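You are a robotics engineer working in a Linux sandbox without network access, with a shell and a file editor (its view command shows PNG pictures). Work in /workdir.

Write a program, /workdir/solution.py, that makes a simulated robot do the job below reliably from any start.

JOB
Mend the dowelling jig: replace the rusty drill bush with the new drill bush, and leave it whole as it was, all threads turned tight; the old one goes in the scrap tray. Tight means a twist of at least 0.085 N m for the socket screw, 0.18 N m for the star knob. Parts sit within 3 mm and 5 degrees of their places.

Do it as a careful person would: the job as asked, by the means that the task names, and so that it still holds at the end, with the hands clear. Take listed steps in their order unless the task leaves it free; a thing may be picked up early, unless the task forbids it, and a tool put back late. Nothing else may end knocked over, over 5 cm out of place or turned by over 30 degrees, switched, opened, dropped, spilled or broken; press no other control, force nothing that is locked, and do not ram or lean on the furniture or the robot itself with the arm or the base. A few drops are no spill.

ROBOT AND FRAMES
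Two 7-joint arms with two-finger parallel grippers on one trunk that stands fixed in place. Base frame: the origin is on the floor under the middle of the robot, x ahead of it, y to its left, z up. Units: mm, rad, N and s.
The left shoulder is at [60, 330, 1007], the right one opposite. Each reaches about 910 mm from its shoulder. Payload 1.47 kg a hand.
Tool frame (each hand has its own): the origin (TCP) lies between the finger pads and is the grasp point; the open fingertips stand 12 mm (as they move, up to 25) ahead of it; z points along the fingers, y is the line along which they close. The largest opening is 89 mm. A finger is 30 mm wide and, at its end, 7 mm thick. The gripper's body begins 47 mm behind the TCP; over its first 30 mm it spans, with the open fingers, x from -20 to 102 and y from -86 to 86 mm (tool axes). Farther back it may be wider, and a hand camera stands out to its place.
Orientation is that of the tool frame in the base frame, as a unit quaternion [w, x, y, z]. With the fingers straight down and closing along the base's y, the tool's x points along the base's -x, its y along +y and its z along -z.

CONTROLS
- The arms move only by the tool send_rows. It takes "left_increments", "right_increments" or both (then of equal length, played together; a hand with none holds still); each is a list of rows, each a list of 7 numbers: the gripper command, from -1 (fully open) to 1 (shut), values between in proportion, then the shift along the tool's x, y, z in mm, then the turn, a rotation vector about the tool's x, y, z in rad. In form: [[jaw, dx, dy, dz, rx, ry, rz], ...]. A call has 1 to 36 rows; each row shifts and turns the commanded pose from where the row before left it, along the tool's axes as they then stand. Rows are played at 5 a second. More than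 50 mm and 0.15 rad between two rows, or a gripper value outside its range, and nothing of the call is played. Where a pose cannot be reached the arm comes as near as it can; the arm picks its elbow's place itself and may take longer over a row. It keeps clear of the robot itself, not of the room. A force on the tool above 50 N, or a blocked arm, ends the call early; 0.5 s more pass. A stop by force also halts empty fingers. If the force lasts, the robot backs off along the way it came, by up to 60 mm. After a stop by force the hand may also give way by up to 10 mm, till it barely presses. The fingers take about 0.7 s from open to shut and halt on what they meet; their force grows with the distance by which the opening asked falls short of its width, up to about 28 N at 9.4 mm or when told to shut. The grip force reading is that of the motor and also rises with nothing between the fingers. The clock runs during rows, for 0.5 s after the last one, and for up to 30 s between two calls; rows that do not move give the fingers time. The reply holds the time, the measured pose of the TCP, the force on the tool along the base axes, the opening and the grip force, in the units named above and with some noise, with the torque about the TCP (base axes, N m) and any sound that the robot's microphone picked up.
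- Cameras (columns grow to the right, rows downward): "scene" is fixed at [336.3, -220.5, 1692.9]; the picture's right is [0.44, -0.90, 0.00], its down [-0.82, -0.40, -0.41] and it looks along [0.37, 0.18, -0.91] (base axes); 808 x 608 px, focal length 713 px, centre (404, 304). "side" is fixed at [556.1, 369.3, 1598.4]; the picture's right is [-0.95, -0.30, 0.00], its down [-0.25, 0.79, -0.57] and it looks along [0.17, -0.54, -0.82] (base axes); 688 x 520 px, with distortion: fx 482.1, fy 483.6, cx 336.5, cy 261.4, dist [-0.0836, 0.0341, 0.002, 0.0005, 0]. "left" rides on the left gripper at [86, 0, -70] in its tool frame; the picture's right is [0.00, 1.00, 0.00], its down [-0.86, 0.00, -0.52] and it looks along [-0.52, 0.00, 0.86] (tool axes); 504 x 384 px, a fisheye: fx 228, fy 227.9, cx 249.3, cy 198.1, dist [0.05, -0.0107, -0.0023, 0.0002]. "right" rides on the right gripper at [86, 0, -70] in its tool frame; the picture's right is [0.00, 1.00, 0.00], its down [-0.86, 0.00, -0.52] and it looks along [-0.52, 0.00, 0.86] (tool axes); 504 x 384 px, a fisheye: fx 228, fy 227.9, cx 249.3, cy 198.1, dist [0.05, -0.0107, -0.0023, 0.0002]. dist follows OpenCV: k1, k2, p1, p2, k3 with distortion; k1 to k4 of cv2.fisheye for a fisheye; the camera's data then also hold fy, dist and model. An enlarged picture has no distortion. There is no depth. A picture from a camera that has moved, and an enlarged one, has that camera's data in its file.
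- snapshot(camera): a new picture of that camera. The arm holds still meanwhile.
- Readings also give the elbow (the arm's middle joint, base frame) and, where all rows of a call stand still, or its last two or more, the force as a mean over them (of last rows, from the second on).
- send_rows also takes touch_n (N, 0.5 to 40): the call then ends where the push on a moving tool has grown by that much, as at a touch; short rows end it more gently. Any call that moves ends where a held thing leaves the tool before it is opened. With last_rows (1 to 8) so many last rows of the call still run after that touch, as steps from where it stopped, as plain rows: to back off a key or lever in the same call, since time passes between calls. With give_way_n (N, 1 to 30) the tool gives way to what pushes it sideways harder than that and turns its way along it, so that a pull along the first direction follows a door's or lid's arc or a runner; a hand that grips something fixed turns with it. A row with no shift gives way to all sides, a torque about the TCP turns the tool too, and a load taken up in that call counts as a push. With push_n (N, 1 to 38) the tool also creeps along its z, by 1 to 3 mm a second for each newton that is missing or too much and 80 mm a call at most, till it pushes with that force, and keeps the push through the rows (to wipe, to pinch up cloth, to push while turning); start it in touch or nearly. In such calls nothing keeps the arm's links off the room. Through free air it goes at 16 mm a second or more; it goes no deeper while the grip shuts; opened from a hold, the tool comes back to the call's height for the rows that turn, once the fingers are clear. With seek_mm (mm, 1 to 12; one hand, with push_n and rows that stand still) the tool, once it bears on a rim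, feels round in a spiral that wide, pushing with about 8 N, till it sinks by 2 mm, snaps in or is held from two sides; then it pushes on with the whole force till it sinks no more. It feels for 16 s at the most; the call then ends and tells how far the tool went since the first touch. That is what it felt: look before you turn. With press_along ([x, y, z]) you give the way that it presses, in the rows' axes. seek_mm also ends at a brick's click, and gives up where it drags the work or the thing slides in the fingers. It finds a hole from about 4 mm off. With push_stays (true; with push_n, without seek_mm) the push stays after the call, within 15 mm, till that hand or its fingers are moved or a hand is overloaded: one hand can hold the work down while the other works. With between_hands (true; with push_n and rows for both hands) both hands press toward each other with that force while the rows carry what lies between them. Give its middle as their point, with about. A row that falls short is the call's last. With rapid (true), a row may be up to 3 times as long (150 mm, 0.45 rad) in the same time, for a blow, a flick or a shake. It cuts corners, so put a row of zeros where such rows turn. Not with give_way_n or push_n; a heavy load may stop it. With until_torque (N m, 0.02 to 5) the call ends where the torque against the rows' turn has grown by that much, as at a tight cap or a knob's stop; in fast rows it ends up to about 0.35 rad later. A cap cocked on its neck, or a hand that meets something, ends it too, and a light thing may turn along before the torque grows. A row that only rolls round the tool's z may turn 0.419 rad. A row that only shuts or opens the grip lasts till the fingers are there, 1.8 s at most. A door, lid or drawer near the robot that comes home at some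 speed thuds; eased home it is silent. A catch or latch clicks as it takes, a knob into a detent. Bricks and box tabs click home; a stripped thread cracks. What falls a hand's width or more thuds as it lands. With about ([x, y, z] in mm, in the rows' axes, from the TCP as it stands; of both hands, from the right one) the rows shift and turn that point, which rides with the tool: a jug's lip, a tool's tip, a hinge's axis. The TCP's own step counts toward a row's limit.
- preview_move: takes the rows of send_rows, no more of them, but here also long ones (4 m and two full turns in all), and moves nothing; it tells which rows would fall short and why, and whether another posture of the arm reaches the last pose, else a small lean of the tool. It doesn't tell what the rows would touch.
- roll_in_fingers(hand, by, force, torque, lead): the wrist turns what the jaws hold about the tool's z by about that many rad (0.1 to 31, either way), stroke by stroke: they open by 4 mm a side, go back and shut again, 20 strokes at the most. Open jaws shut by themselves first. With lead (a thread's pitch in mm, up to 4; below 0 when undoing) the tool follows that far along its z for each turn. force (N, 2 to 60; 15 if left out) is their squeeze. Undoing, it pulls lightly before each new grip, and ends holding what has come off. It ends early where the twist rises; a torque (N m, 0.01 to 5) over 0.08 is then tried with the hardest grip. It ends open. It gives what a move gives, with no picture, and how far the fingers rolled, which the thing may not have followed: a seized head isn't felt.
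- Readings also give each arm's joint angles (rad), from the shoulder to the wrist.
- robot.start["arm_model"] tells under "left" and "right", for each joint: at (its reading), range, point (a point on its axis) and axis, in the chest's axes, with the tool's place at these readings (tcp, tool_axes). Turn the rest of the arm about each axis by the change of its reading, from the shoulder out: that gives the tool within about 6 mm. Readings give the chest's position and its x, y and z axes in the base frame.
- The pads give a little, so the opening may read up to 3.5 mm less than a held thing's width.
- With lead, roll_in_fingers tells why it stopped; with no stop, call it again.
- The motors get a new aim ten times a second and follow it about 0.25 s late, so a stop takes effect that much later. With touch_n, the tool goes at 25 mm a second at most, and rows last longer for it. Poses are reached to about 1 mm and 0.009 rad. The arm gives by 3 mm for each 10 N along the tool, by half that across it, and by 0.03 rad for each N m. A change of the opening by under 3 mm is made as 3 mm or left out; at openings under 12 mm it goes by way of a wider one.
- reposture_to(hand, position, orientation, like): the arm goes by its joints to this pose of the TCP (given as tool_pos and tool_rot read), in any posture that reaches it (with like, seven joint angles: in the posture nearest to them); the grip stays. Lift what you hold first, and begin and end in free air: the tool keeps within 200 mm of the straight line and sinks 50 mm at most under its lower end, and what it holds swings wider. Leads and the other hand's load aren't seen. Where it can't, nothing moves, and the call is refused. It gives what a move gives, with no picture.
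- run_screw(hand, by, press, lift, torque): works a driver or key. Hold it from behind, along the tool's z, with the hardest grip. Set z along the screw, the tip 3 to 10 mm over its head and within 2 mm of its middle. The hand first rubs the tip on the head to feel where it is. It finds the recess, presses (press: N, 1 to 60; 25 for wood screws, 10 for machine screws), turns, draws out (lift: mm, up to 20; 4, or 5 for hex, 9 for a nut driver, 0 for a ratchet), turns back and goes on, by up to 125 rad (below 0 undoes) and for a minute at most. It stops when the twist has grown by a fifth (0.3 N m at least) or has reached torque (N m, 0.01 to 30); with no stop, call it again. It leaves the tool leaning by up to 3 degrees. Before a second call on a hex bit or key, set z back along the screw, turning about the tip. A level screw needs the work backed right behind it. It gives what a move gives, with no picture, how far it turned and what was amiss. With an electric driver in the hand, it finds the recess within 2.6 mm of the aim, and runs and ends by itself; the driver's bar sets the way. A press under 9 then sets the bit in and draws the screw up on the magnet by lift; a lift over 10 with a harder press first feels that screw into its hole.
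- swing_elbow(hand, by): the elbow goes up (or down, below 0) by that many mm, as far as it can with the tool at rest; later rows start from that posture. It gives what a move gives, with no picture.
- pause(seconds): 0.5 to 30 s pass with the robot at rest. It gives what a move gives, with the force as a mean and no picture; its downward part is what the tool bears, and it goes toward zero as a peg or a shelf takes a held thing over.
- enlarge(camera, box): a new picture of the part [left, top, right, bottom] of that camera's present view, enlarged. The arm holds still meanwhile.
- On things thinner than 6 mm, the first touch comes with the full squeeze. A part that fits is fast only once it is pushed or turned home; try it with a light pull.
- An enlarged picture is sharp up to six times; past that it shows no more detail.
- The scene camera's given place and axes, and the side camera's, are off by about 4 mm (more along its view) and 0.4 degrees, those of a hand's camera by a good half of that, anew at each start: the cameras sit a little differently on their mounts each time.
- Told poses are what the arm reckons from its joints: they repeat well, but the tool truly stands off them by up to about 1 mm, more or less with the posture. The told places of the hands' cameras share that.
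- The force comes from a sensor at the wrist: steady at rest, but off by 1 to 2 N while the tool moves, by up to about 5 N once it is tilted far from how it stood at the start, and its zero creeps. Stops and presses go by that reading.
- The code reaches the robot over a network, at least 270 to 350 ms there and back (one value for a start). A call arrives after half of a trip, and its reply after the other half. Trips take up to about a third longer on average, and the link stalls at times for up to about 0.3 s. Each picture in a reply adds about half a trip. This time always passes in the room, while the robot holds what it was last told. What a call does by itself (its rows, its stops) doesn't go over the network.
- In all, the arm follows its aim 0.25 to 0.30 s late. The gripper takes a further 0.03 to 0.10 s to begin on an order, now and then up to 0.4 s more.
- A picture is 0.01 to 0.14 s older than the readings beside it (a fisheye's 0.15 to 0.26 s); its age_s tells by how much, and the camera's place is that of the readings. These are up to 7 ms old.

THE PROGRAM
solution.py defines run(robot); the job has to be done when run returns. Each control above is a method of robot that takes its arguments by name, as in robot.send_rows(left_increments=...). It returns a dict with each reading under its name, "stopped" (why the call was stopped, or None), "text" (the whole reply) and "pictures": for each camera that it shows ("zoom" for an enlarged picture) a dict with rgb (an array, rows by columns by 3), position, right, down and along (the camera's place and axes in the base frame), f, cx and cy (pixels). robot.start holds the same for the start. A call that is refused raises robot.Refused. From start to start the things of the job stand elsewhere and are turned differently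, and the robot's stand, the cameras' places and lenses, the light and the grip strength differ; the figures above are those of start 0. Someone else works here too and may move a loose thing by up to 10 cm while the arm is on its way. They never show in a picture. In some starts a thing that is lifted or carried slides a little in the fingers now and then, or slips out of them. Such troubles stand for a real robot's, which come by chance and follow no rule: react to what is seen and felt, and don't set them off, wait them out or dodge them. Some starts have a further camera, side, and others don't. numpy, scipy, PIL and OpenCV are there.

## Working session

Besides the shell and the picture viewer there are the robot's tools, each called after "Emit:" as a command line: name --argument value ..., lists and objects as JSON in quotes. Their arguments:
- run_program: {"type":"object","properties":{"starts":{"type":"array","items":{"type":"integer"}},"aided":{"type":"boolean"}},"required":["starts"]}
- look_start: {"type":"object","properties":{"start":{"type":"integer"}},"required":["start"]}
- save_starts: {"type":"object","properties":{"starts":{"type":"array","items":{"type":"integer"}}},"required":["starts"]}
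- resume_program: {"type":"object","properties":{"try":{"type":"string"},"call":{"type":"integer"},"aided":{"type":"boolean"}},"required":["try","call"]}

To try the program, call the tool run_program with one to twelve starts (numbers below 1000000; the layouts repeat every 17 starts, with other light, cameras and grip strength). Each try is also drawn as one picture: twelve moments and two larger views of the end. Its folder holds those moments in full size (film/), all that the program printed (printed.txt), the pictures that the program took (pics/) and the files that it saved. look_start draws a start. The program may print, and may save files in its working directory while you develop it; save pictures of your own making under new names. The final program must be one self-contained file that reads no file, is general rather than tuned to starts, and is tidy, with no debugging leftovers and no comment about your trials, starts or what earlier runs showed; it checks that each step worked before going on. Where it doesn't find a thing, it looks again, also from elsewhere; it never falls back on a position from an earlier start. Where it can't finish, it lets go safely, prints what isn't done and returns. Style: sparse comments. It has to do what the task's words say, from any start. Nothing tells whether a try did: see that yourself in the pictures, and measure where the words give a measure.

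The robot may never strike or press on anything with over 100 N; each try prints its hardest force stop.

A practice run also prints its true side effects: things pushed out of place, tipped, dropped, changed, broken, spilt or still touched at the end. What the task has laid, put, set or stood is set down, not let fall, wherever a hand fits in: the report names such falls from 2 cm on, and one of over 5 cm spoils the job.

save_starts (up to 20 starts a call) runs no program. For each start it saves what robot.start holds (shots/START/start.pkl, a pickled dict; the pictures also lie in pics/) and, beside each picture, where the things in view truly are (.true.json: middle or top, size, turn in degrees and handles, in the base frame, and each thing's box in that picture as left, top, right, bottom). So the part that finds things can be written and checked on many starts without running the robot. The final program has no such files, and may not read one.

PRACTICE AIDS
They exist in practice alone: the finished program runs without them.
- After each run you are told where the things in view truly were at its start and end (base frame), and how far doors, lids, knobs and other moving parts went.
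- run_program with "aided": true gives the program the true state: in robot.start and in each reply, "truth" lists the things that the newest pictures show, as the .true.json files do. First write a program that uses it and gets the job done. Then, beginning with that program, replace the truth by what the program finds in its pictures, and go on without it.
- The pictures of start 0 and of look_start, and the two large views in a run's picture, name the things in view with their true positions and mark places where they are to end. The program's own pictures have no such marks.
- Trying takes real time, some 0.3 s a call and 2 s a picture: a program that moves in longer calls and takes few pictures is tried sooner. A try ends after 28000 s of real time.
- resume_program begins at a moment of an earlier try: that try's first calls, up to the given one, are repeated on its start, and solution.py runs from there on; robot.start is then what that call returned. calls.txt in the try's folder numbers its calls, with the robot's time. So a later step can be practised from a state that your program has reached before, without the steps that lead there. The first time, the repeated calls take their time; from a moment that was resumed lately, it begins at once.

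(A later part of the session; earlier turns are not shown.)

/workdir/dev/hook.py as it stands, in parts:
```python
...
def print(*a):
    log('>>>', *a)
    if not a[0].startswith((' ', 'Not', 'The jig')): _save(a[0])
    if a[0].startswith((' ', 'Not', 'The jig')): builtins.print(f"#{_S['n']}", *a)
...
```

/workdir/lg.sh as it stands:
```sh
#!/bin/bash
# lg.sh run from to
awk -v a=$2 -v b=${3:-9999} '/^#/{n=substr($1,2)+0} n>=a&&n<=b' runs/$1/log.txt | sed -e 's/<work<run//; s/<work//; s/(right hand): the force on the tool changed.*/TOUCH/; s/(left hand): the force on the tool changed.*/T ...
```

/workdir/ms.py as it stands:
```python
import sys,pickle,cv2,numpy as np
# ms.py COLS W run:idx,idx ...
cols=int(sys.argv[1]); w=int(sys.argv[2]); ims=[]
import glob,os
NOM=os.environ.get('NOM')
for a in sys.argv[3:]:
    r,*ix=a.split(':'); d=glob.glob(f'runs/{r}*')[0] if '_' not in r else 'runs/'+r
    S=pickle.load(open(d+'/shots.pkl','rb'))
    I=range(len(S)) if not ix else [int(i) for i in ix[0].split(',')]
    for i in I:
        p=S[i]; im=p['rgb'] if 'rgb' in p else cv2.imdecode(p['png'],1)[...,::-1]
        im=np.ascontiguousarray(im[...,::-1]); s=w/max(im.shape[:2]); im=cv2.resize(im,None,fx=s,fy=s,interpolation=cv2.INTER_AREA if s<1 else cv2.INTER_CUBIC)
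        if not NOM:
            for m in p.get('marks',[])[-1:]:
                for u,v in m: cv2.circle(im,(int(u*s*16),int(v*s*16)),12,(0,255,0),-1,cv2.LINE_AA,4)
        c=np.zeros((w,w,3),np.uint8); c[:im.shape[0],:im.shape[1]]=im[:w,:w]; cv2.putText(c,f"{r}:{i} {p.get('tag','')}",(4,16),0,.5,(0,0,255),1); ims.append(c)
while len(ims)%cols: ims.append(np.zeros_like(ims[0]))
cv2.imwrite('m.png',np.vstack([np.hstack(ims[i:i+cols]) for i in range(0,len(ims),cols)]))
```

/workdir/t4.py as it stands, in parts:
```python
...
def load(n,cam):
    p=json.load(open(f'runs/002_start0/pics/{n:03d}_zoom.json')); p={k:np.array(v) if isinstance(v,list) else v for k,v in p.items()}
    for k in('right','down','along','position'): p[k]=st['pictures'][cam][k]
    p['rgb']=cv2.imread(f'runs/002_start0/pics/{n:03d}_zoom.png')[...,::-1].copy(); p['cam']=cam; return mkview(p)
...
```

```bash
cd /workdir && grep -n '!!' runs/020_start*/log.txt | head; W=170 ./lg.sh 020_start0 735 939 | grep -v '^#[0-9]* [0-9]*s r settle' 
```

```text
runs/020_start2/log.txt:1113:   !! heard: thud
#735 1540s r touch<enter<turn<level_plate x6 {'touch_n': 2.5} p[ 664.1 -148.3 905.7] tilt0.3 r 2.42 w19.5 F[ 0.7 -1.5 -0.1] Tz0.0 row 4 TOUCH
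#736 1545s r enter<turn<level_plate x16 {'push_n': 3, 'until_torque': 0.04} p[ 663.9 -148.6 905.8] tilt0.5 r 1.32 w19.5 F[ 0.6 -1.6 1.8] Tz0.0 
#737 1546s r hover<enter<turn<level_plate x2 p[ 663.8 -148.6 905.8] tilt0.5 r 1.32 w19.5 F[ 1. -1.2 -0.3] Tz0.0 
#742 1552s r enter<turn<level_plate x3 p[ 663.5 -150.2 907.7] tilt0.7 r 2.42 w19.5 F[ 0.6 -1.9 -0.8] Tz0.01 
#747 1558s r touch<enter<turn<level_plate x6 {'touch_n': 2.5} p[ 665.6 -149. 904.2] tilt0.6 r 2.43 w19.5 F[ 1.5 -1.7 -0.5] Tz0.01 row 5 TOUCH
#748 1562s r enter<turn<level_plate x16 {'push_n': 3, 'until_torque': 0.04} p[ 665. -149.1 902.1] tilt0.5 r 1.32 w19.5 F[ 0.7 -1.9 2.4] Tz0.0 
#749 1564s r turn<level_plate x4 p[ 664.5 -149.7 902.3] tilt0.3 r 0.80 w19.5 F[ 1.3 -2.8 2. ] Tz0.0 
#750 1566s r leave<level_plate x5 p[ 664.2 -149.1 916.8] tilt0.3 r 0.80 w19.5 F[ 0.5 -2. -1.5] Tz0.0 
>>> tighten the screws
#751 1571s r travel<go<aim<socket x22 {'touch_n': 8} p[600.2 -85.4 925.3] tilt0.5 r -1.94 w19.5 F[ 0.7 -1.6 -1.5] Tz0.0 
#752 enlarge right [189, 102, 335, 248] measure<see<aim
 match[70] jig 0.91 moved 2.7 c[ 630.8 -102.4 782.5] yaw -44.2 tilt 0.0 | err [-1.2 1.6 0.5] ty -44.0 tilt 0
#753 enlarge right [171, 164, 334, 326] inspect<_inspect<aim
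 inspect[71] hex key 0.93 off [ 1.21 -0.29 108.89] moved [ 0.75 -0.65 0.53] turn [ 0.5 -0.4 0.1] c[598.7 -84.8 873.4] yaw -44.4 tilt 0.8 | err [-0.3 0.2 -1.6] ty 136.0 ti
#754 1575s r travel<aim<socket<tighten_screws x1 {'touch_n': 8} p[584.5 -70.4 916.7] tilt0.6 r -1.91 w19.5 F[ 0.5 -0.9 -1.2] Tz-0.01 
#758 1580s r feel<aim<socket<tighten_screws x2 {'touch_n': 4.0} p[585.5 -71.3 913.4] tilt0.9 r -1.91 w19.5 F[ 0.9 -1.8 -1.2] Tz0.0 
#763 1586s r touch<__init__<socket<tighten_screws x6 {'touch_n': 2.5} p[587.1 -68.9 906.1] tilt0.3 r -1.91 w19.5 F[ 0.7 -1.3 -0.2] Tz0.0 row 6 TOUCH
#764 1587s r hover<enter<turn<tighten x2 p[587.1 -68.8 908.4] tilt0.3 r -1.91 w19.5 F[ 0.3 -1.5 -1. ] Tz0.0 
#771 1595s r touch<enter<turn<tighten x6 {'touch_n': 2.5} p[583.7 -70.7 905.8] tilt0.4 r -1.91 w19.5 F[ 1.1 -1.8 -0.6] Tz0.01 row 5 TOUCH
#772 1600s r enter<turn<tighten<tighten_screws x16 {'push_n': 3, 'until_torque': 0.04} p[582.6 -71.3 905.9] tilt0.4 r -0.81 w19.5 F[ 0.8 -2.2 2.6] Tz0.01 
#773 1601s r hover<enter<turn<tighten x2 p[582.2 -71.5 906.3] tilt0.4 r -0.81 w19.5 F[ 0.8 -2.1 -1.1] Tz0.0 
#775 1604s r enter<turn<tighten<tighten_screws x3 p[584.5 -70.3 908.1] tilt0.2 r -1.90 w19.5 F[ 0.6 -1.6 -1.3] Tz0.0 
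#780 1610s r touch<enter<turn<tighten x5 {'touch_n': 2.5} p[583.8 -70.1 906. ] tilt0.6 r -1.91 w19.5 F[ 0.9 -1.6 -0.2] Tz0.01 row 4 TOUCH
#781 1614s r enter<turn<tighten<tighten_screws x16 {'push_n': 3, 'until_torque': 0.04} p[583. -70.2 905.9] tilt0.4 r -0.80 w19.5 F[ 2.1 -0.9 2.6] Tz0.0 
#782 1615s r hover<enter<turn<tighten x2 p[581.7 -70.8 905.8] tilt0.3 r -0.80 w19.5 F[ 1.6 -1.5 -0.1] Tz0.0 
#787 1621s r enter<turn<tighten<tighten_screws x3 p[584.4 -71.4 908.3] tilt0.5 r -1.91 w19.5 F[ 0.8 -1.6 -1.3] Tz0.0 
#792 1627s r touch<enter<turn<tighten x6 {'touch_n': 2.5} p[585.4 -70.5 905.7] tilt0.3 r -1.91 w19.5 F[ 1.1 -1.7 -0.1] Tz0.0 row 4 TOUCH
#793 1631s r enter<turn<tighten<tighten_screws x16 {'push_n': 3, 'until_torque': 0.04} p[584. -71.1 905.7] tilt0.4 r -0.81 w19.5 F[ 1.5 -1.6 3.2] Tz0.0 
#794 1632s r hover<enter<turn<tighten x2 p[583.5 -71.1 906.1] tilt0.3 r -0.81 w19.5 F[ 1.2 -1.4 -1. ] Tz0.0 
#799 1638s r enter<turn<tighten<tighten_screws x3 p[583.9 -72. 908.3] tilt0.6 r -1.91 w19.5 F[ 0.6 -2.2 -1.5] Tz0.01 
#804 1644s r touch<enter<turn<tighten x6 {'touch_n': 2.5} p[585.5 -70.1 905.7] tilt0.4 r -1.91 w19.5 F[ 1.1 -1.7 -0.6] Tz0.0 row 4 TOUCH
#805 1649s r enter<turn<tighten<tighten_screws x16 {'push_n': 3, 'until_torque': 0.04} p[584.4 -71.1 905.3] tilt0.6 r -0.80 w19.5 F[ 1.8 -2.2 2.7] Tz0.01 
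#806 1650s r hover<enter<turn<tighten x2 p[584.2 -70.5 905.7] tilt0.5 r -0.80 w19.5 F[ 1.7 -2.4 -0.2] Tz0.0 
#810 1655s r enter<turn<tighten<tighten_screws x3 p[584.4 -70.4 907.1] tilt0.2 r -1.90 w19.5 F[ 1. -1.5 -0.9] Tz0.01 
#811 1656s r hover<enter<turn<tighten x2 p[584.1 -70.5 909. ] tilt0.3 r -1.91 w19.5 F[ 1.2 -1.3 -1.2] Tz0.01 
#815 1661s r touch<enter<turn<tighten x6 {'touch_n': 2.5} p[585.2 -72.1 904.3] tilt0.5 r -1.91 w19.5 F[ 1.8 -2.1 -1.4] Tz0.0 row 5 TOUCH
#816 1665s r enter<turn<tighten<tighten_screws x16 {'push_n': 3, 'until_torque': 0.04} p[584.2 -72.3 904.1] tilt0.2 r -0.80 w19.5 F[ 2. -3. 2.5] Tz0.0 
#817 1667s r hover<enter<turn<tighten x2 p[582.8 -71.7 906.4] tilt0.8 r -0.80 w19.5 F[ 0.9 -1.8 -0.7] Tz0.01 
#822 1672s r enter<turn<tighten<tighten_screws x3 p[582.7 -71.5 907.5] tilt0.5 r -1.91 w19.5 F[ 0.8 -1.8 -1.1] Tz0.01 
#827 1678s r touch<enter<turn<tighten x6 {'touch_n': 2.5} p[583.8 -69.7 905.4] tilt0.3 r -1.91 w19.5 F[ 1. -1.5 -0.1] Tz0.0 row 4 TOUCH
#828 1683s r enter<turn<tighten<tighten_screws x16 {'push_n': 3, 'until_torque': 0.04} p[582.8 -70.7 905.4] tilt0.3 r -0.81 w19.5 F[ 2.1 -1.2 2.9] Tz0.0 
#829 1684s r hover<enter<turn<tighten x2 p[581.8 -70.1 905.6] tilt0.3 r -0.81 w19.5 F[ 1.3 -1.7 -0.7] Tz0.01 
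#834 1690s r enter<turn<tighten<tighten_screws x3 p[583.2 -70.4 908.4] tilt0.6 r -1.91 w19.5 F[ 0.8 -1.4 -0.7] Tz0.01 
#838 1695s r touch<enter<turn<tighten x6 {'touch_n': 2.5} p[585.8 -72.2 904.3] tilt0.4 r -1.91 w19.5 F[ 0.8 -1.9 -0.5] Tz0.01 row 5 TOUCH
#839 1700s r enter<turn<tighten<tighten_screws x16 {'push_n': 3, 'until_torque': 0.04} p[584.4 -72.7 901.4] tilt0.4 r -0.82 w19.5 F[ 1.3 -1.2 2.6] Tz0.0 
#840 1704s r turn<tighten<tighten_screws x25 {'until_torque': 0.05} p[583.3 -71.3 901.5] tilt0.3 r 0.55 w19.5 F[ 1.7 -0.8 0.4] Tz0.01 row 10 (right hand): the torque grew
#841 1705s r tighten<tighten<tighten_screws x3 p[583.4 -71.1 901.5] tilt0.2 r 0.74 w19.5 F[ 1.6 -1.1 -0.4] Tz0.09 
#842 1706s r tighten<tighten<tighten_screws x1 p[583.4 -71.1 901.5] tilt0.2 r 0.82 w19.5 F[ 1. -1.3 -0.3] Tz0.13 
#843 1707s r tighten<tighten<tighten_screws x1 p[583.4 -71. 901.5] tilt0.2 r 0.85 w19.5 F[ 0.9 -1.4 -0.3] Tz0.14 
#844 1708s r relax<tighten<tighten_screws x1 p[583.5 -71. 901.5] tilt0.2 r 0.82 w19.5 F[ 0.9 -1. -0.7] Tz0.01 
#845 1710s r leave<tighten_screws x5 p[583.7 -70.7 914.2] tilt0.6 r 0.82 w19.5 F[ 1.2 -1.3 -8.4] Tz0.03 
#846 1718s r travel<go<aim<socket x25 {'touch_n': 8} p[ 680.6 -171.7 929.6] tilt0.2 r -1.94 w19.5 F[ 1.1 -1.4 -1.3] Tz0.0 
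#847 enlarge right [156, 0, 337, 181] measure<see<aim
 match[72] jig 0.95 moved 5.4 c[626.7 -99. 782.5] yaw -45.8 tilt 0.0 | err [-1.3 1. 0.5] ty -46.0 tilt 0
#848 enlarge right [173, 163, 335, 325] inspect<_inspect<aim
 inspect[73] hex key 0.96 off [ 1.14 -0.78 108.86] moved [-0.07 -0.49 -0.04] turn [ 0.1 -0. 0. ] c[ 679.3 -170.7 877.7] yaw -54.8 tilt 0.5 | err [-0.7 0.3 -1.3] ty 125.0 
#849 1722s r travel<aim<socket<tighten_screws x2 {'touch_n': 8} p[ 660.6 -147.7 915.7] tilt0.5 r -1.88 w19.5 F[ 0.8 -1.4 -1.2] Tz0.01 
#850 1723s r feel<aim<socket<tighten_screws x1 {'touch_n': 4.0} p[ 660.5 -149.5 912.6] tilt0.7 r -1.87 w19.5 F[ 0.9 -1.5 -1.3] Tz0.01 
#859 1733s r touch<__init__<socket<tighten_screws x6 {'touch_n': 2.5} p[ 663.7 -146.5 905.9] tilt0.7 r -1.88 w19.5 F[ 1.1 -1.1 -0.2] Tz0.0 row 6 TOUCH
#860 1734s r hover<enter<turn<tighten x2 p[ 663.2 -146.4 907.9] tilt0.7 r -1.88 w19.5 F[ 0.9 -1.1 -1.3] Tz0.01 
#869 1744s r touch<enter<turn<tighten x6 {'touch_n': 2.5} p[ 660.3 -148.6 906. ] tilt0.6 r -1.88 w19.5 F[ 1.4 -1.7 -1. ] Tz0.01 row 3 TOUCH
#870 1749s r enter<turn<tighten<tighten_screws x16 {'push_n': 3, 'until_torque': 0.04} p[ 660. -150.3 902.3] tilt0.6 r -0.78 w19.5 F[ 1.9 -2. 2.6] Tz0.02 
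#871 1755s r turn<tighten<tighten_screws x24 {'until_torque': 0.05} p[ 659.7 -148.4 901.7] tilt0.7 r 2.03 w19.5 F[ 1.7 -1.4 0.5] Tz0.01 row 20 (right hand): the torque gr
#872 1756s r tighten<tighten<tighten_screws x3 p[ 659.9 -148.7 901.7] tilt0.8 r 2.22 w19.5 F[ 1.9 -2. -0.3] Tz0.05 
#873 1758s r tighten<tighten<tighten_screws x2 p[ 659.8 -148.3 901.7] tilt0.6 r 2.36 w19.5 F[ 1.6 -1.8 -0.3] Tz0.06 
#874 1759s r tighten<tighten<tighten_screws x2 p[ 659.9 -148.2 901.7] tilt0.6 r 2.48 w19.5 F[ 1.5 -1.4 -0.7] Tz0.05 
#875 1760s r tighten<tighten<tighten_screws x2 p[ 660.2 -148.6 901.6] tilt0.7 r 2.61 w19.5 F[ 1.2 -0.9 -0.3] Tz0.08 
#876 1762s r tighten<tighten<tighten_screws x2 p[ 660.2 -148.4 901.6] tilt0.6 r 2.70 w19.5 F[ 0.9 -1.5 -0.6] Tz0.08 
#877 1763s r tighten<tighten<tighten_screws x2 p[ 660.4 -148.6 901.6] tilt0.6 r 2.79 w19.5 F[ 0.5 -0.2 -0.1] Tz0.06 
#878 1764s r tighten<tighten<tighten_screws x2 p[ 660.5 -148.8 901.6] tilt0.7 r 2.90 w19.5 F[ 0.9 -0.1 0.3] Tz0.08 
#879 1765s r relax<tighten<tighten_screws x1 p[ 660.9 -149.4 901.7] tilt0.8 r 2.87 w19.5 F[ 1.1 -0.9 -0.5] Tz0.01 
#880 1766s r hover<enter<turn<tighten x2 p[ 659.7 -149. 905.3] tilt0.5 r 2.87 w19.5 F[-0.2 0.1 -6.9] Tz0.02 
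#885 1774s r enter<turn<tighten<tighten_screws x14 p[ 662.3 -147.3 908.4] tilt0.8 r -2.36 w19.5 F[ 1. -1.1 -1.3] Tz0.0 
#890 1780s r touch<enter<turn<tighten x6 {'touch_n': 2.5} p[ 662. -147.7 905.3] tilt0.4 r -2.36 w19.5 F[ 1.2 -1.3 -0.5] Tz0.01 row 3 TOUCH
#891 1785s r enter<turn<tighten<tighten_screws x16 {'push_n': 3, 'until_torque': 0.04} p[ 662. -149.6 905.3] tilt0.6 r -1.26 w19.5 F[ 1.1 -0.9 2. ] Tz0.01 
#892 1787s r hover<enter<turn<tighten x2 p[ 661.5 -150.3 905.6] tilt0.6 r -1.26 w19.5 F[ 1.2 -1.7 -1. ] Tz-0.01 
#897 1792s r enter<turn<tighten<tighten_screws x3 p[ 661.8 -148.1 907.4] tilt0.5 r -2.35 w19.5 F[ 1.3 -1. -0.8] Tz0.0 
#902 1798s r touch<enter<turn<tighten x6 {'touch_n': 2.5} p[ 661.1 -148.8 905.3] tilt0.5 r -2.35 w19.5 F[ 1. -1.4 -0.4] Tz0.01 row 3 TOUCH
#903 1803s r enter<turn<tighten<tighten_screws x16 {'push_n': 3, 'until_torque': 0.04} p[ 660.3 -150.5 901.7] tilt0.4 r -1.28 w19.5 F[ 0.6 -1.2 -0.2] Tz0.02 row 16 (right
#904 1804s r turn<tighten<tighten_screws x28 {'until_torque': 0.05} p[ 660.3 -150.7 901.7] tilt0.4 r -1.24 w19.5 F[ 1.1 -1.6 -0.6] Tz0.01 row 2 (right hand): the torque g
#905 1805s r tighten<tighten<tighten_screws x3 p[ 660.1 -150.4 901.7] tilt0.3 r -1.05 w19.5 F[ 0.7 -1.3 -0.7] Tz0.08 
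#906 1806s r tighten<tighten<tighten_screws x2 p[ 660. -150.2 901.7] tilt0.1 r -0.95 w19.5 F[ 1. -1.1 -0.6] Tz0.08 
#907 1808s r tighten<tighten<tighten_screws x2 p[ 659.8 -150.1 901.7] tilt0.1 r -0.86 w19.5 F[ 0.5 -0.9 -0.7] Tz0.1 
#908 1809s r tighten<tighten<tighten_screws x1 p[ 659.9 -150.3 901.6] tilt0.3 r -0.80 w19.5 F[ 1. -1.1 -0.5] Tz0.12 
#909 1810s r tighten<tighten<tighten_screws x1 p[ 659.9 -150.3 901.6] tilt0.3 r -0.78 w19.5 F[ 1. -1.8 -0.4] Tz0.11 
#910 1811s r tighten<tighten<tighten_screws x1 p[ 660. -150.2 901.6] tilt0.3 r -0.74 w19.5 F[ 1.1 -1. -0.4] Tz0.11 
#911 1812s r tighten<tighten<tighten_screws x1 p[ 659.8 -150.1 901.6] tilt0.2 r -0.69 w19.5 F[ 0.6 -0.2 -0.7] Tz0.11 
#912 1813s r tighten<tighten<tighten_screws x1 p[ 659.8 -150. 901.6] tilt0.3 r -0.64 w19.5 F[ 0.9 -0.8 -0.5] Tz0.1 
#913 1814s r tighten<tighten<tighten_screws x1 p[ 659.4 -150.3 901.8] tilt0.3 r -0.58 w19.5 F[ 2. -0.3 -1.6] Tz0.15 
#914 1815s r relax<tighten<tighten_screws x1 p[ 659.2 -150.4 901.8] tilt0.4 r -0.61 w19.5 F[ 1.4 -1.1 -0.6] Tz0.0 
#915 1817s r leave<tighten_screws x5 p[ 658.8 -149.7 915.3] tilt0.6 r -0.61 w19.5 F[-0.2 0. -7. ] Tz0.05 
>>> put the key back
#916 1825s r travel<go<aim<insert x19 {'touch_n': 8} p[ 633. -322.4 921.1] tilt0.5 r 1.58 w19.5 F[ 0.9 -1. -1.4] Tz0.0 
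#917 enlarge right [217, 102, 284, 169] measure<see<aim
 match[74] key block 1.00 moved 0.5 c[ 633.1 -348.6 771.5] yaw 0.0 tilt 0.0
#918 enlarge right [174, 165, 332, 323] inspect<_inspect<aim
 inspect[75] hex key 0.81 off [ -2.05 0.56 108.65] moved [-3.2 1.34 -0.2 ] turn [ 0. -1.8 0.9] c[ 632. -323. 869.4] yaw 89.4 tilt 1.8 | err [-1. -0. -0.6] ty -90.0 tilt 1
#919 1829s r travel<aim<insert<seat x1 {'touch_n': 8} p[ 633.8 -346.5 910. ] tilt2.2 r 1.55 w19.5 F[ 1. -1.2 -0.5] Tz0.0 
#921 1831s r feel<aim<insert<seat x2 {'touch_n': 4.0} p[ 634.3 -346.9 906. ] tilt2.2 r 1.54 w19.5 F[ 1.2 -1.3 -1.5] Tz-0.01 
#926 1838s r insert<seat<return_key x19 {'touch_n': 8} p[ 634.7 -346.3 900. ] tilt2.4 r 1.54 w19.5 F[ 0.5 -0.9 -0.4] Tz-0.01 row 6 TOUCH
#927 1838s r move<insert<seat<return_key x1 p[ 633.7 -346.8 901.9] tilt2.2 r 1.54 w19.5 F[ 0.8 -1. -0.9] Tz0.0 
#929 1841s r insert<seat<return_key x18 {'touch_n': 8} p[ 633.9 -346.1 900.2] tilt2.4 r 1.54 w19.5 F[ 0.8 -1.1 0. ] Tz-0.01 row 5 TOUCH
#930 1842s r move<insert<seat<return_key x1 p[ 633.8 -345.8 901.8] tilt2.2 r 1.54 w19.5 F[ 0.9 -0.9 -1.2] Tz0.0 
#935 1848s r insert<seat<return_key x18 {'touch_n': 8} p[ 634.2 -348.3 900.1] tilt2.2 r 1.54 w19.5 F[ 0.6 -0.9 -0.5] Tz0.0 row 5 TOUCH
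#936 1849s r move<insert<seat<return_key x1 p[ 633.3 -346.2 901.8] tilt2.4 r 1.53 w19.5 F[ 0.5 -1.2 -1.2] Tz0.01 
```

```bash
cd /workdir && python3 ms.py 3 480 020_start0:53,54,58 020_start2:57,68 020_start8:61
```

```text
(no output)
```

View /workdir/m.png

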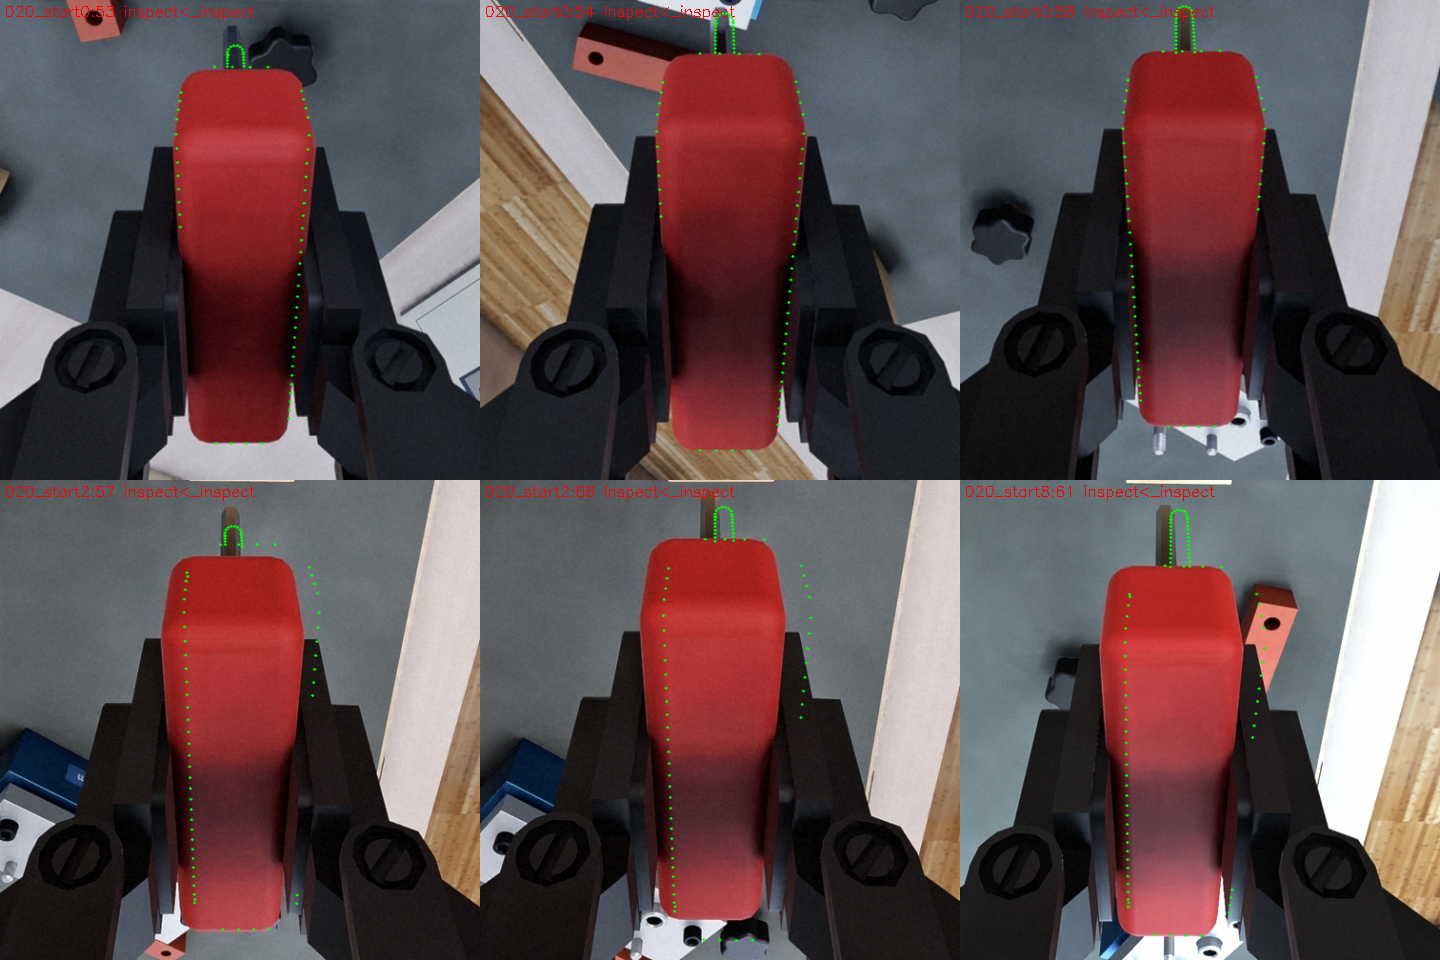

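```bash
cd /workdir && ls runs; grep -l 'run_screw' runs/*/calls.txt; for f in $(grep -l 'run_screw' runs/*/calls.txt); do d=$(dirname $f); echo "=== $d"; grep -n run_screw $f | cut -c1-200; cat $d/log.txt $d/printed.txt 2>/dev/null | grep -E -A7 '^run' | cut -c1-330 | head -60; done
```

```text
002_start0
003_start0
004_start0
005_start0
006_start0
007_start1
007_start10
007_start11
007_start12
007_start2
007_start3
007_start4
007_start5
007_start6
007_start7
007_start8
007_start9
008_start0
009_start0
010_start0
011_start0
011_start15
011_start9
013_start0
013_start13
013_start2
013_start8
014_start0
014_start13
014_start2
014_start8
015_start0
016_start0
016_start13
016_start2
016_start8
017_start8
018_start0
019_start0
019_start2
019_start5
019_start8
020_start0
020_start2
020_start5
020_start8
runs/011_start0/calls.txt
runs/011_start15/calls.txt
runs/011_start9/calls.txt
=== runs/011_start0
16:16 86.9 s run_screw
19:19 152.4 s run_screw
run #16 86.9 [590.7 -67.  900.9] e [0. 0. 0.] h -130.0 w 20.1 F [ 0.19 -0.39  0.88] Tz 0.0 q7 2.65 the bit has found no recess
    | turned: 0.0
    | stopped: the bit has found no recess
[0.009, -0.423, 0.906, 0.011] {'stopped': 'the bit has found no recess', 'time_s': 86.9, 'turned': 0.0}
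      T [('dowelling', [637.0, -106.0, 782.0], -43.0, 0), ('socket sc', [589.0, -74.0, 786.0], -41.0, 0), ('socket sc', [672.0, -152.0, 786.0], -43.0, 0), ('tee handl', [591.0, -66.0, 849.0], -130.0, 1)]
up #17 88.9 [588.5 -74.7 920.1] e [-0.29 -0.67  0.1 ] h -130.0 w 20.1 F [ 0.4 -0.3 -0.7] Tz 0.0 q7 2.66 
      T [('dowelling', [637.0, -106.0, 782.0], -43.0, 0), ('socket sc', [589.0, -74.0, 786.0], -41.0, 0), ('socket sc', [672.0, -152.0, 786.0], -43.0, 0), ('tee handl', [589.0, -74.0, 868.0], -130.0, 1)]
run #19 152.4 [590.  -75.1 907.1] e [0. 0. 0.] h 50.7 w 20.1 F [ 0.04 -0.48  3.23] Tz 0.01 q7 -0.34 the bit has found no recess
    | turned: 0.0
    | stopped: the bit has found no recess
[0.011, 0.904, 0.428, -0.005] {'stopped': 'the bit has found no recess', 'time_s': 152.4, 'turned': 0.0}
      T [('dowelling', [637.0, -106.0, 782.0], -43.0, 0), ('socket sc', [589.0, -74.0, 786.0], -41.0, 0), ('socket sc', [672.0, -152.0, 786.0], -43.0, 0), ('tee handl', [590.0, -76.0, 855.0], 51.0, 1)]
up #20 154.1 [588.6 -73.7 919.8] e [-0.19  0.33 -0.2 ] h 50.7 w 20.1 F [ 0.4 -0.3 -0.4] Tz 0.0 q7 -0.36 
      T [('dowelling', [637.0, -106.0, 782.0], -43.0, 0), ('socket sc', [589.0, -74.0, 786.0], -41.0, 0), ('socket sc', [672.0, -152.0, 786.0], -43.0, 0), ('tee handl', [589.0, -74.0, 868.0], 51.0, 1)]
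=== runs/011_start15
16:16 79.5 s run_screw
19:19 126.7 s run_screw
run #16 79.5 [603.7 -84.8 906.4] e [0. 0. 0.] h -17.2 w 19.5 F [ 0.01 -0.07  4.17] Tz 0.0 q7 0.79 the bit has found no recess
    | turned: 0.0
    | stopped: the bit has found no recess
[0.005, 0.989, -0.15, 0.017] {'stopped': 'the bit has found no recess', 'time_s': 79.5, 'turned': 0.0}
      T [('dowelling', [633.0, -135.0, 782.0], -67.0, 0), ('socket sc', [601.0, -87.0, 786.0], 75.0, 0), ('socket sc', [646.0, -192.0, 786.0], -67.0, 0), ('tee handl', [604.0, -86.0, 855.0], -17.0, 3)]
up #17 81.2 [602.8 -86.6 915.7] e [-0.55 -0.7  -4.3 ] h -17.2 w 19.5 F [ 0.3 -0.2 -0.9] Tz 0.0 q7 0.76 
      T [('dowelling', [633.0, -135.0, 782.0], -67.0, 0), ('socket sc', [601.0, -87.0, 786.0], 75.0, 0), ('socket sc', [646.0, -192.0, 786.0], -67.0, 0), ('tee handl', [601.0, -87.0, 864.0], -17.0, 1)]
run #19 126.7 [603.1 -76.4 900.2] e [0. 0. 0.] h -92.4 w 19.5 F [0.2 0.6 0.3] Tz -0.01 q7 2.02 the bit has left its recess
    | turned: 3.84
    | stopped: the bit has left its recess
[-0.009, -0.692, 0.722, -0.013] {'stopped': 'the bit has left its recess', 'time_s': 126.7, 'turned': 3.84}
      T [('dowelling', [633.0, -135.0, 782.0], -67.0, 0), ('socket sc', [601.0, -87.0, 786.0], -46.0, 0), ('socket sc', [646.0, -192.0, 786.0], -67.0, 0), ('tee handl', [603.0, -77.0, 849.0], -92.0, 3)]
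up #20 128.8 [603.6 -86.  919.7] e [ 0.25 -0.1  -0.3 ] h -92.4 w 19.5 F [ 0.6  0.2 -0.6] Tz 0.0 q7 1.99 
      T [('dowelling', [633.0, -135.0, 782.0], -67.0, 0), ('socket sc', [601.0, -87.0, 786.0], -46.0, 0), ('socket sc', [646.0, -192.0, 786.0], -67.0, 0), ('tee handl', [603.0, -85.0, 868.0], -92.0, 1)]
=== runs/011_start9
16:16 87.3 s run_screw
19:19 112.5 s run_screw
run #16 87.3 [ 600.9 -123.6  907.5] e [0. 0. 0.] h -141.8 w 20.0 F [-0.39 -0.37  3.27] Tz 0.0 q7 2.78 the bit has found no recess
    | turned: 0.0
    | stopped: the bit has found no recess
[0.021, -0.327, 0.945, -0.002] {'stopped': 'the bit has found no recess', 'time_s': 87.3, 'turned': 0.0}
      T [('dowelling', [606.0, -183.0, 782.0], -95.0, 0), ('socket sc', [600.0, -126.0, 786.0], -91.0, 0), ('socket sc', [591.0, -239.0, 786.0], -95.0, 0), ('tee handl', [602.0, -124.0, 855.0], -142.0, 1)]
up #17 89.0 [ 601.5 -127.8  920.1] e [ 1.17 -0.73  0.1 ] h -141.8 w 20.0 F [ 0.   0.1 -0.6] Tz -0.01 q7 2.77 
      T [('dowelling', [606.0, -183.0, 782.0], -95.0, 0), ('socket sc', [600.0, -126.0, 786.0], -91.0, 0), ('socket sc', [591.0, -239.0, 786.0], -95.0, 0), ('tee handl', [600.0, -128.0, 867.0], -142.0, 2)]
run #19 112.5 [ 598.2 -127.2  903.8] e [0. 0. 0.] h -28.4 w 20.0 F [0.1 0.  0.8] Tz -0.01 q7 0.84 the twist has grown
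    | turned: 0.628
    | stopped: the twist has grown
[-0.014, 0.969, -0.245, -0.008] {'stopped': 'the twist has grown', 'time_s': 112.5, 'turned': 0.628}
      T [('dowelling', [606.0, -183.0, 782.0], -95.0, 0), ('socket sc', [600.0, -126.0, 786.0], -113.0, 0), ('socket sc', [591.0, -239.0, 786.0], -95.0, 0), ('tee handl', [599.0, -126.0, 851.0], -28.0, 2)]
up #20 114.3 [ 600.6 -127.8  920. ] e [ 0.27 -0.73  0.  ] h -28.4 w 20.0 F [-0.2 -0.1 -0.6] Tz 0.0 q7 0.86 
      T [('dowelling', [606.0, -184.0, 782.0], -95.0, 0), ('socket sc', [600.0, -126.0, 786.0], -112.0, 0), ('socket sc', [591.0, -240.0, 786.0], -95.0, 0), ('tee handl', [602.0, -128.0, 868.0], -28.0, 2)]
```

```bash
cd /workdir && W=150 ./lg.sh 020_start0 268 346 | grep -v '^#[0-9]* [0-9]*s r settle' | cut -c1-150; python3 - <<'E'
import pickle
S=pickle.load(open('/workdir/runs/020_start0/shots.pkl','rb'))
for i in (52,70,72,74):
    print(S[i]['n'],[(t['name'][:8],t.get('centre'),t.get('yaw'),t.get('tilt'),t.get('foot_top_z')) for t in S[i]['truth'] if any(k in t['name'] for k in('screw','plate'))])
print([t for t in S[72]['truth'] if 'key' in t['name']])
E
```

```text
#268 enlarge right [160, 0, 371, 210] measure<see<check_seated
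 match[41] jig 0.91 moved 1.0 c[ 634.5 -103. 782.5] yaw -43.3 tilt 0.0 | err [-0.5 0. 0.5] ty -43.0 tilt 0
#269 enlarge right [163, 0, 367, 204] refine<_refine<check_seated
 refine[42] keeper plate True 0.93 moved [0.17 0.12 0. ] c[ 634.7 -102.8 792.5] yaw -43.3 tilt 0.0 | err [-1.3 0.2 0.5] ty -43.0 tilt 1
>>> run the screws down
#270 702s r travel<go<check_seated<install x3 p[539.4 -33.9 889. ] tilt0.0 r 1.13 w88.3 F[ 0.6 -0.7 -0.3] Tz0.0 
#271 enlarge right [154, 0, 371, 216] measure<see<check_seated
 match[43] jig 0.91 moved 0.2 c[ 634.3 -102.9 782.5] yaw -43.4 tilt 0.0 | err [-0.7 0.1 0.5] ty -43.0 tilt 0
#272 enlarge right [235, 84, 285, 134] refine<_refine<check_seated
 refine[44] socket screw True 0.84 moved [-0.93 -0.12 0. ] c[585.1 -71.1 791. ] yaw -43.4 tilt 0.0 | err [-1.9 0.9 -0. ] ty -136.0 tilt 0
 plan socket screw right w10 at [581. -67. 824.] slope 0 roll 1.23 -> [581. -67. 824.] slope 0 roll 1.23 0.0s
#273 705s r travel<go<approach<thread x3 p[581.4 -66. 869.5] tilt0.3 r 1.23 w59.5 F[ 0.3 -0.8 -0.4] Tz0.01 
#274 enlarge right [119, 0, 352, 232] measure<see<approach
 match[45] jig 0.90 moved 0.2 c[ 634.5 -102.8 782.5] yaw -43.3 tilt 0.0 | err [-0.5 0.2 0.5] ty -43.0 tilt 0
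#275 enlarge right [226, 160, 277, 211] refine<_refine<approach
 refine[46] socket screw True 0.94 moved [-0.94 0.21 0. ] c[585.2 -70.8 791. ] yaw -43.3 tilt 0.0 | err [-1.8 1.2 -0. ] ty -136.0 tilt 0
#276 708s r move<approach<thread<start_screws x2 p[580.2 -66.8 833.4] tilt0.2 r 1.23 w15.2 F[ 1. -0.9 0. ] Tz-0.01 
#277 710s r feel<approach<thread<start_screws x3 {'touch_n': 4.0} p[580.6 -66.1 824.3] tilt0.6 r 1.22 w15.2 F[ 0.5 -0.5 -0.3] Tz0.0 
#278 713s r regrip<start_screws x11 p[583.2 -76.8 823.7] tilt0.4 r -0.80 w15.2 F[ 0.5 -0.9 -0.4] Tz0.0 
#279 714s r shut<regrip<start_screws x1 p[584.3 -77.7 824.5] tilt0.5 r -0.80 w8.4 F[ 2.2 -1.4 0. ] Tz-0.02 
#280 718s r stroke<start_screws x14 {'until_torque': 0.05} p[590.2 -67.7 824.3] tilt0.2 r 2.81 w8.7 F[ 2.1 -3.2 0.7] Tz0.01 
#281 720s r is_free<start_screws x4 p[590.2 -67.7 824.3] tilt0.1 r 2.81 w8.7 F[ 3.3 -2.9 -3.3] Tz0.01 
#282 721s r is_free<start_screws x1 p[590.2 -67.7 824.3] tilt0.1 r 2.81 w8.7 F[ 0.6 -4.1 1.8] Tz0.03 
#283 726s r regrip<start_screws x17 p[583. -77.2 824.2] tilt0.2 r -0.79 w14.9 F[ 0.6 -0.6 -0.3] Tz0.0 
#284 727s r shut<regrip<start_screws x1 p[583.5 -77.7 824.3] tilt0.2 r -0.78 w9.6 F[ 2. -1.2 -0.1] Tz-0.01 
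#285 732s r stroke<start_screws x14 {'until_torque': 0.05} p[590. -66.1 824.1] tilt0.4 r 2.70 w8.4 F[ 1.5 -2. 0.3] Tz0.01 row 14 (right hand): the tor
#286 736s r regrip<start_screws x16 p[583.4 -77.7 822.6] tilt0.3 r -0.79 w14.9 F[ 0.6 -0.9 -0.1] Tz0.0 
#287 738s r regrip<start_screws x1 p[582.8 -76.8 823.9] tilt0.3 r -0.78 w14.9 F[ 0.7 -1. -0.2] Tz0.01 
#288 739s r shut<regrip<start_screws x1 p[583.3 -77.2 823.7] tilt0.4 r -0.78 w9.6 F[ 1.3 -1.3 -0.2] Tz0.0 
#289 742s r stroke<start_screws x14 {'until_torque': 0.05} p[589.6 -67.6 823.6] tilt0.2 r 2.81 w8.4 F[-0.3 -3.9 1.3] Tz0.01 
#290 747s r regrip<start_screws x17 p[583. -76.9 822.2] tilt0.3 r -0.79 w14.9 F[ 0.8 -0.9 -0.4] Tz0.01 
#291 748s r shut<regrip<start_screws x1 p[583.1 -77.1 822.2] tilt0.3 r -0.79 w9.9 F[ 1.2 -1.2 -0.3] Tz-0.01 
#292 752s r stroke<start_screws x14 {'until_torque': 0.05} p[589.1 -68. 821.9] tilt0.2 r 2.81 w9.9 F[-2.2 -5. 1.5] Tz0.01 
#293 757s r regrip<start_screws x17 p[582.1 -76.5 821.7] tilt0.4 r -0.79 w14.9 F[ 0.7 -0.8 -0. ] Tz0.0 
#294 758s r regrip<start_screws x1 p[582.8 -77.7 822.9] tilt0.4 r -0.80 w14.9 F[ 0.7 -0.7 0.1] Tz0.01 
#295 759s r shut<regrip<start_screws x1 p[583. -77.5 822.5] tilt0.4 r -0.80 w8.7 F[ 0.8 -0.6 0.4] Tz0.01 
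#296 763s r stroke<start_screws x14 {'until_torque': 0.05} p[589.4 -67.4 822.1] tilt0.1 r 2.82 w8.7 F[-1.8 -4.5 1.3] Tz0.01 
#297 768s r regrip<start_screws x17 p[583.2 -77.5 822.1] tilt0.2 r -0.80 w14.9 F[ 0.8 -0.9 -0.1] Tz0.0 
#298 769s r shut<regrip<start_screws x1 p[583.2 -77.5 822.1] tilt0.2 r -0.79 w9.9 F[ 0.6 -0.9 -0. ] Tz0.0 
#299 774s r stroke<start_screws x14 {'until_torque': 0.05} p[589.4 -67.3 821.6] tilt0.0 r 2.81 w9.6 F[ 0.4 -3.8 -0.4] Tz0.01 
#300 778s r regrip<start_screws x17 p[583.4 -76.7 822. ] tilt0.4 r -0.79 w14.9 F[ 0.6 -1.1 -0.4] Tz0.0 
#301 779s r regrip<start_screws x1 p[582.3 -77.4 822.2] tilt0.3 r -0.79 w14.9 F[ 0.6 -0.8 -0.5] Tz0.0 
#302 780s r shut<regrip<start_screws x1 p[582.6 -77.8 821.4] tilt0.3 r -0.79 w8.7 F[ 1.4 -1.3 0.1] Tz0.0 
#303 784s r stroke<start_screws x14 {'until_torque': 0.05} p[589.1 -67. 821.1] tilt0.2 r 2.82 w8.4 F[-0.2 -3.4 0.7] Tz0.02 
#304 788s r regrip<start_screws x17 p[582.5 -77.3 821.6] tilt0.3 r -0.79 w14.9 F[ 0.6 -0.6 -0.2] Tz0.0 
#305 790s r regrip<start_screws x1 p[582.4 -77.4 820.3] tilt0.3 r -0.79 w14.9 F[ 0.5 -0.5 -0.1] Tz0.0 
#306 791s r shut<regrip<start_screws x1 p[582.5 -77.5 820.4] tilt0.3 r -0.79 w9.9 F[ 0.6 -0.7 -0.2] Tz-0.01 
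#307 794s r stroke<start_screws x14 {'until_torque': 0.05} p[588.9 -67.1 820.2] tilt0.2 r 2.81 w9.6 F[-1.9 -4.6 1.1] Tz0.0 
#308 796s r release<start_screws x1 p[588.9 -67. 820.1] tilt0.2 r 2.81 w14.9 F[ 0.7 -0.9 -0.1] Tz0.0 
#309 797s r move<withdraw<start_screws x2 p[589.8 -66.3 841.8] tilt0.4 r 2.81 w14.9 F[ 1. -0.7 -0.4] Tz0.0 
#310 800s r travel<go<check_seated<install x9 p[ 717.2 -114.4 887.7] tilt0.4 r 2.81 w88.7 F[ 0.6 -0.5 -0.2] Tz0.0 
#311 enlarge right [215, 12, 419, 217] measure<see<check_seated
 match[47] jig 0.93 moved 2.5 c[ 632.5 -101.2 782.5] yaw -42.6 tilt 0.0 | err [-0.5 0.8 0.5] ty -42.0 tilt 0
#312 enlarge right [232, 85, 283, 135] refine<_refine<check_seated
 refine[48] socket screw True 0.87 moved [-0.09 -0.08 0. ] c[ 667.6 -147.2 791. ] yaw -42.6 tilt 0.0 | err [-1.4 0.8 -0. ] ty -75.0 tilt 0
 plan socket screw right w10 at [ 672. -152. 824.] slope 0 roll 1.03 -> [ 672. -152. 824.] slope 0 roll 1.03 0.0s
#313 805s r travel<go<approach<thread x14 p[ 673.1 -152.3 870.6] tilt0.5 r 1.03 w60.1 F[ 0.8 -0.9 0.3] Tz0.02 
#314 enlarge right [161, 149, 317, 305] measure<see<approach
 match[49] jig 0.84 moved 0.4 c[ 632.1 -101.4 782.5] yaw -42.6 tilt 0.0 | err [-0.9 0.6 0.5] ty -42.0 tilt 0
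#315 enlarge right [227, 177, 278, 227] refine<_refine<approach
 refine[50] socket screw True 0.89 moved [-0.28 0.07 0. ] c[ 667. -147.3 791. ] yaw -42.6 tilt 0.0 | err [-2. 0.7 -0. ] ty -75.0 tilt 0
#316 808s r move<approach<thread<start_screws x2 p[ 671.2 -151.3 832.4] tilt0.2 r 1.03 w14.9 F[ 0.8 -0.9 -0.1] Tz0.0 
#320 813s r feel<approach<thread<start_screws x3 {'touch_n': 4.0} p[ 671.5 -150.8 823.1] tilt0.2 r 1.02 w14.9 F[ 0.7 -0.6 -0.6] Tz0.0 
#321 816s r regrip<start_screws x10 p[ 669.8 -141.8 824.5] tilt0.4 r -0.96 w14.9 F[ 0.6 -0.8 -0.1] Tz0.0 
#322 817s r regrip<start_screws x1 p[ 668.8 -142.2 824.9] tilt0.4 r -0.96 w14.9 F[ 0.7 -1. -0.3] Tz0.01 
#323 818s r shut<regrip<start_screws x1 p[ 669.6 -143.2 825.2] tilt0.4 r -0.96 w8.7 F[ 2.2 -1.6 -0.1] Tz0.03 
#324 822s r stroke<start_screws x12 {'until_torque': 0.05} p[ 662.6 -152.4 824.4] tilt0.2 r 2.79 w8.4 F[ 1.3 -3.4 -0.4] Tz-0.02 
#325 823s r is_free<start_screws x4 p[ 662.3 -152.5 824.4] tilt0.2 r 2.79 w8.4 F[ 2.5 -3.4 -3.3] Tz-0.02 
#326 824s r is_free<start_screws x1 p[ 662.3 -152.5 824.4] tilt0.2 r 2.79 w8.4 F[ 1.4 -3.7 -0.3] Tz-0.01 
#327 828s r regrip<start_screws x15 p[ 668.3 -141.6 825. ] tilt0.2 r -0.97 w14.9 F[ 0.6 -0.6 -0.3] Tz0.0 
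#328 829s r regrip<start_screws x1 p[ 668.4 -141.6 824. ] tilt0.2 r -0.96 w14.9 F[ 0.6 -0.8 -0.2] Tz0.01 
#329 831s r shut<regrip<start_screws x1 p[ 668.8 -142. 824. ] tilt0.1 r -0.97 w9.6 F[ 1.7 -1.2 -0.2] Tz0.02 
#330 834s r stroke<start_screws x12 {'until_torque': 0.05} p[ 661.9 -152.4 823.7] tilt0.3 r 2.80 w9.6 F[ 1.9 -4.1 -0.2] Tz-0.02 
#331 838s r regrip<start_screws x15 p[ 667.9 -141.4 823.8] tilt0.0 r -0.97 w14.9 F[ 0.7 -0.9 -0.1] Tz0.01 
#332 839s r regrip<start_screws x1 p[ 668.5 -142.6 823.9] tilt0.0 r -0.97 w14.9 F[ 0.6 -0.9 -0.1] Tz0.01 
#333 840s r shut<regrip<start_screws x1 p[ 669.4 -142.2 823.9] tilt0.0 r -0.97 w8.7 F[ 0.5 -1.1 0. ] Tz-0.01 
#334 844s r stroke<start_screws x12 {'until_torque': 0.05} p[ 662.9 -151.4 823.5] tilt0.2 r 2.80 w8.4 F[ 0.8 -2.7 2.4] Tz0.01 
#335 848s r regrip<start_screws x15 p[ 668.5 -142.1 820.9] tilt0.5 r -0.98 w14.9 F[ 0.7 -0.9 -0.2] Tz0.0 
#336 849s r regrip<start_screws x1 p[ 668.8 -142.1 823.1] tilt0.3 r -0.98 w14.9 F[ 0.8 -1.1 0. ] Tz0.01 
#337 850s r shut<regrip<start_screws x1 p[ 669.3 -142.6 823.1] tilt0.3 r -0.98 w9.6 F[ 1.6 -1.3 -0.4] Tz0.02 
#338 854s r stroke<start_screws x12 {'until_torque': 0.05} p[ 662.5 -151.5 822.4] tilt0.0 r 2.80 w9.6 F[ 0.8 -3.5 1.6] Tz-0.01 
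#339 858s r regrip<start_screws x15 p[ 668.4 -141.4 821.1] tilt0.4 r -0.97 w14.9 F[ 0.5 -0.5 -0.4] Tz0.01 
#340 859s r regrip<start_screws x1 p[ 669. -142.6 822.5] tilt0.4 r -0.97 w14.9 F[ 0.2 -1. -0.2] Tz0.01 
#341 860s r shut<regrip<start_screws x1 p[ 669.1 -142.6 822.3] tilt0.4 r -0.97 w9.6 F[ 0.6 -0.9 -0.2] Tz0.0 
#342 863s r stroke<start_screws x12 {'until_torque': 0.05} p[ 662.4 -151.6 822.2] tilt0.0 r 2.80 w8.4 F[-2. -4.1 2.2] Tz-0.01 
#343 868s r regrip<start_screws x15 p[ 668.7 -142.1 819.8] tilt0.3 r -0.97 w14.9 F[ 0.7 -1.1 -0.2] Tz0.01 
#344 869s r regrip<start_screws x1 p[ 668.8 -141.9 821.1] tilt0.2 r -0.97 w14.9 F[ 0.4 -1. 0.1] Tz0.0 
#345 870s r shut<regrip<start_screws x1 p[ 669. -142.1 820.9] tilt0.1 r -0.97 w9.6 F[ 0.8 -1.1 0. ] Tz0.01 
#346 874s r stroke<start_screws x12 {'until_torque': 0.05} p[ 662.6 -151.2 820.2] tilt0.1 r 2.80 w9.6 F[ 0.5 -3.5 -0.3] Tz-0.02 
359 [('keeper p', [632.0, -101.0, 792.0], -44.0, 3, [781.0, 804.0]), ('socket s', [584.0, -70.0, 787.0], 51.0, 0, [774.0, 800.0]), ('socket s', [667.0, -148.0, 787.0], -114.0, 0, [774.0, 800.0])]
752 [('keeper p', [632.0, -103.0, 792.0], -44.0, 3, [782.0, 803.0]), ('socket s', [584.0, -71.0, 787.0], 50.0, 0, [774.0, 800.0]), ('socket s', [666.0, -151.0, 787.0], 57.0, 0, [774.0, 800.0])]
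847 [('keeper p', [628.0, -100.0, 793.0], -46.0, 0, [783.0, 803.0]), ('socket s', [581.0, -66.0, 786.0], 16.0, 0, [773.0, 799.0]), ('socket s', [660.0, -148.0, 787.0], 55.0, 0, [774.0, 800.0])]
917 [('keeper p', [688.0, -218.0, 801.0], -126.0, 27, [780.0, 821.0]), ('socket s', [712.0, -165.0, 799.0], -65.0, 27, [785.0, 814.0]), ('socket s', [646.0, -258.0, 799.0], 61.0, 27, [785.0, 813.0])]
[{'name': 'tee handle hex key', 'centre': [680.0, -171.0, 879.0], 'size': [76.0, 20.0, 112.0], 'yaw': 125.0, 'tilt': 0, 'foot_top_z': [823.0, 936.0]}]
```

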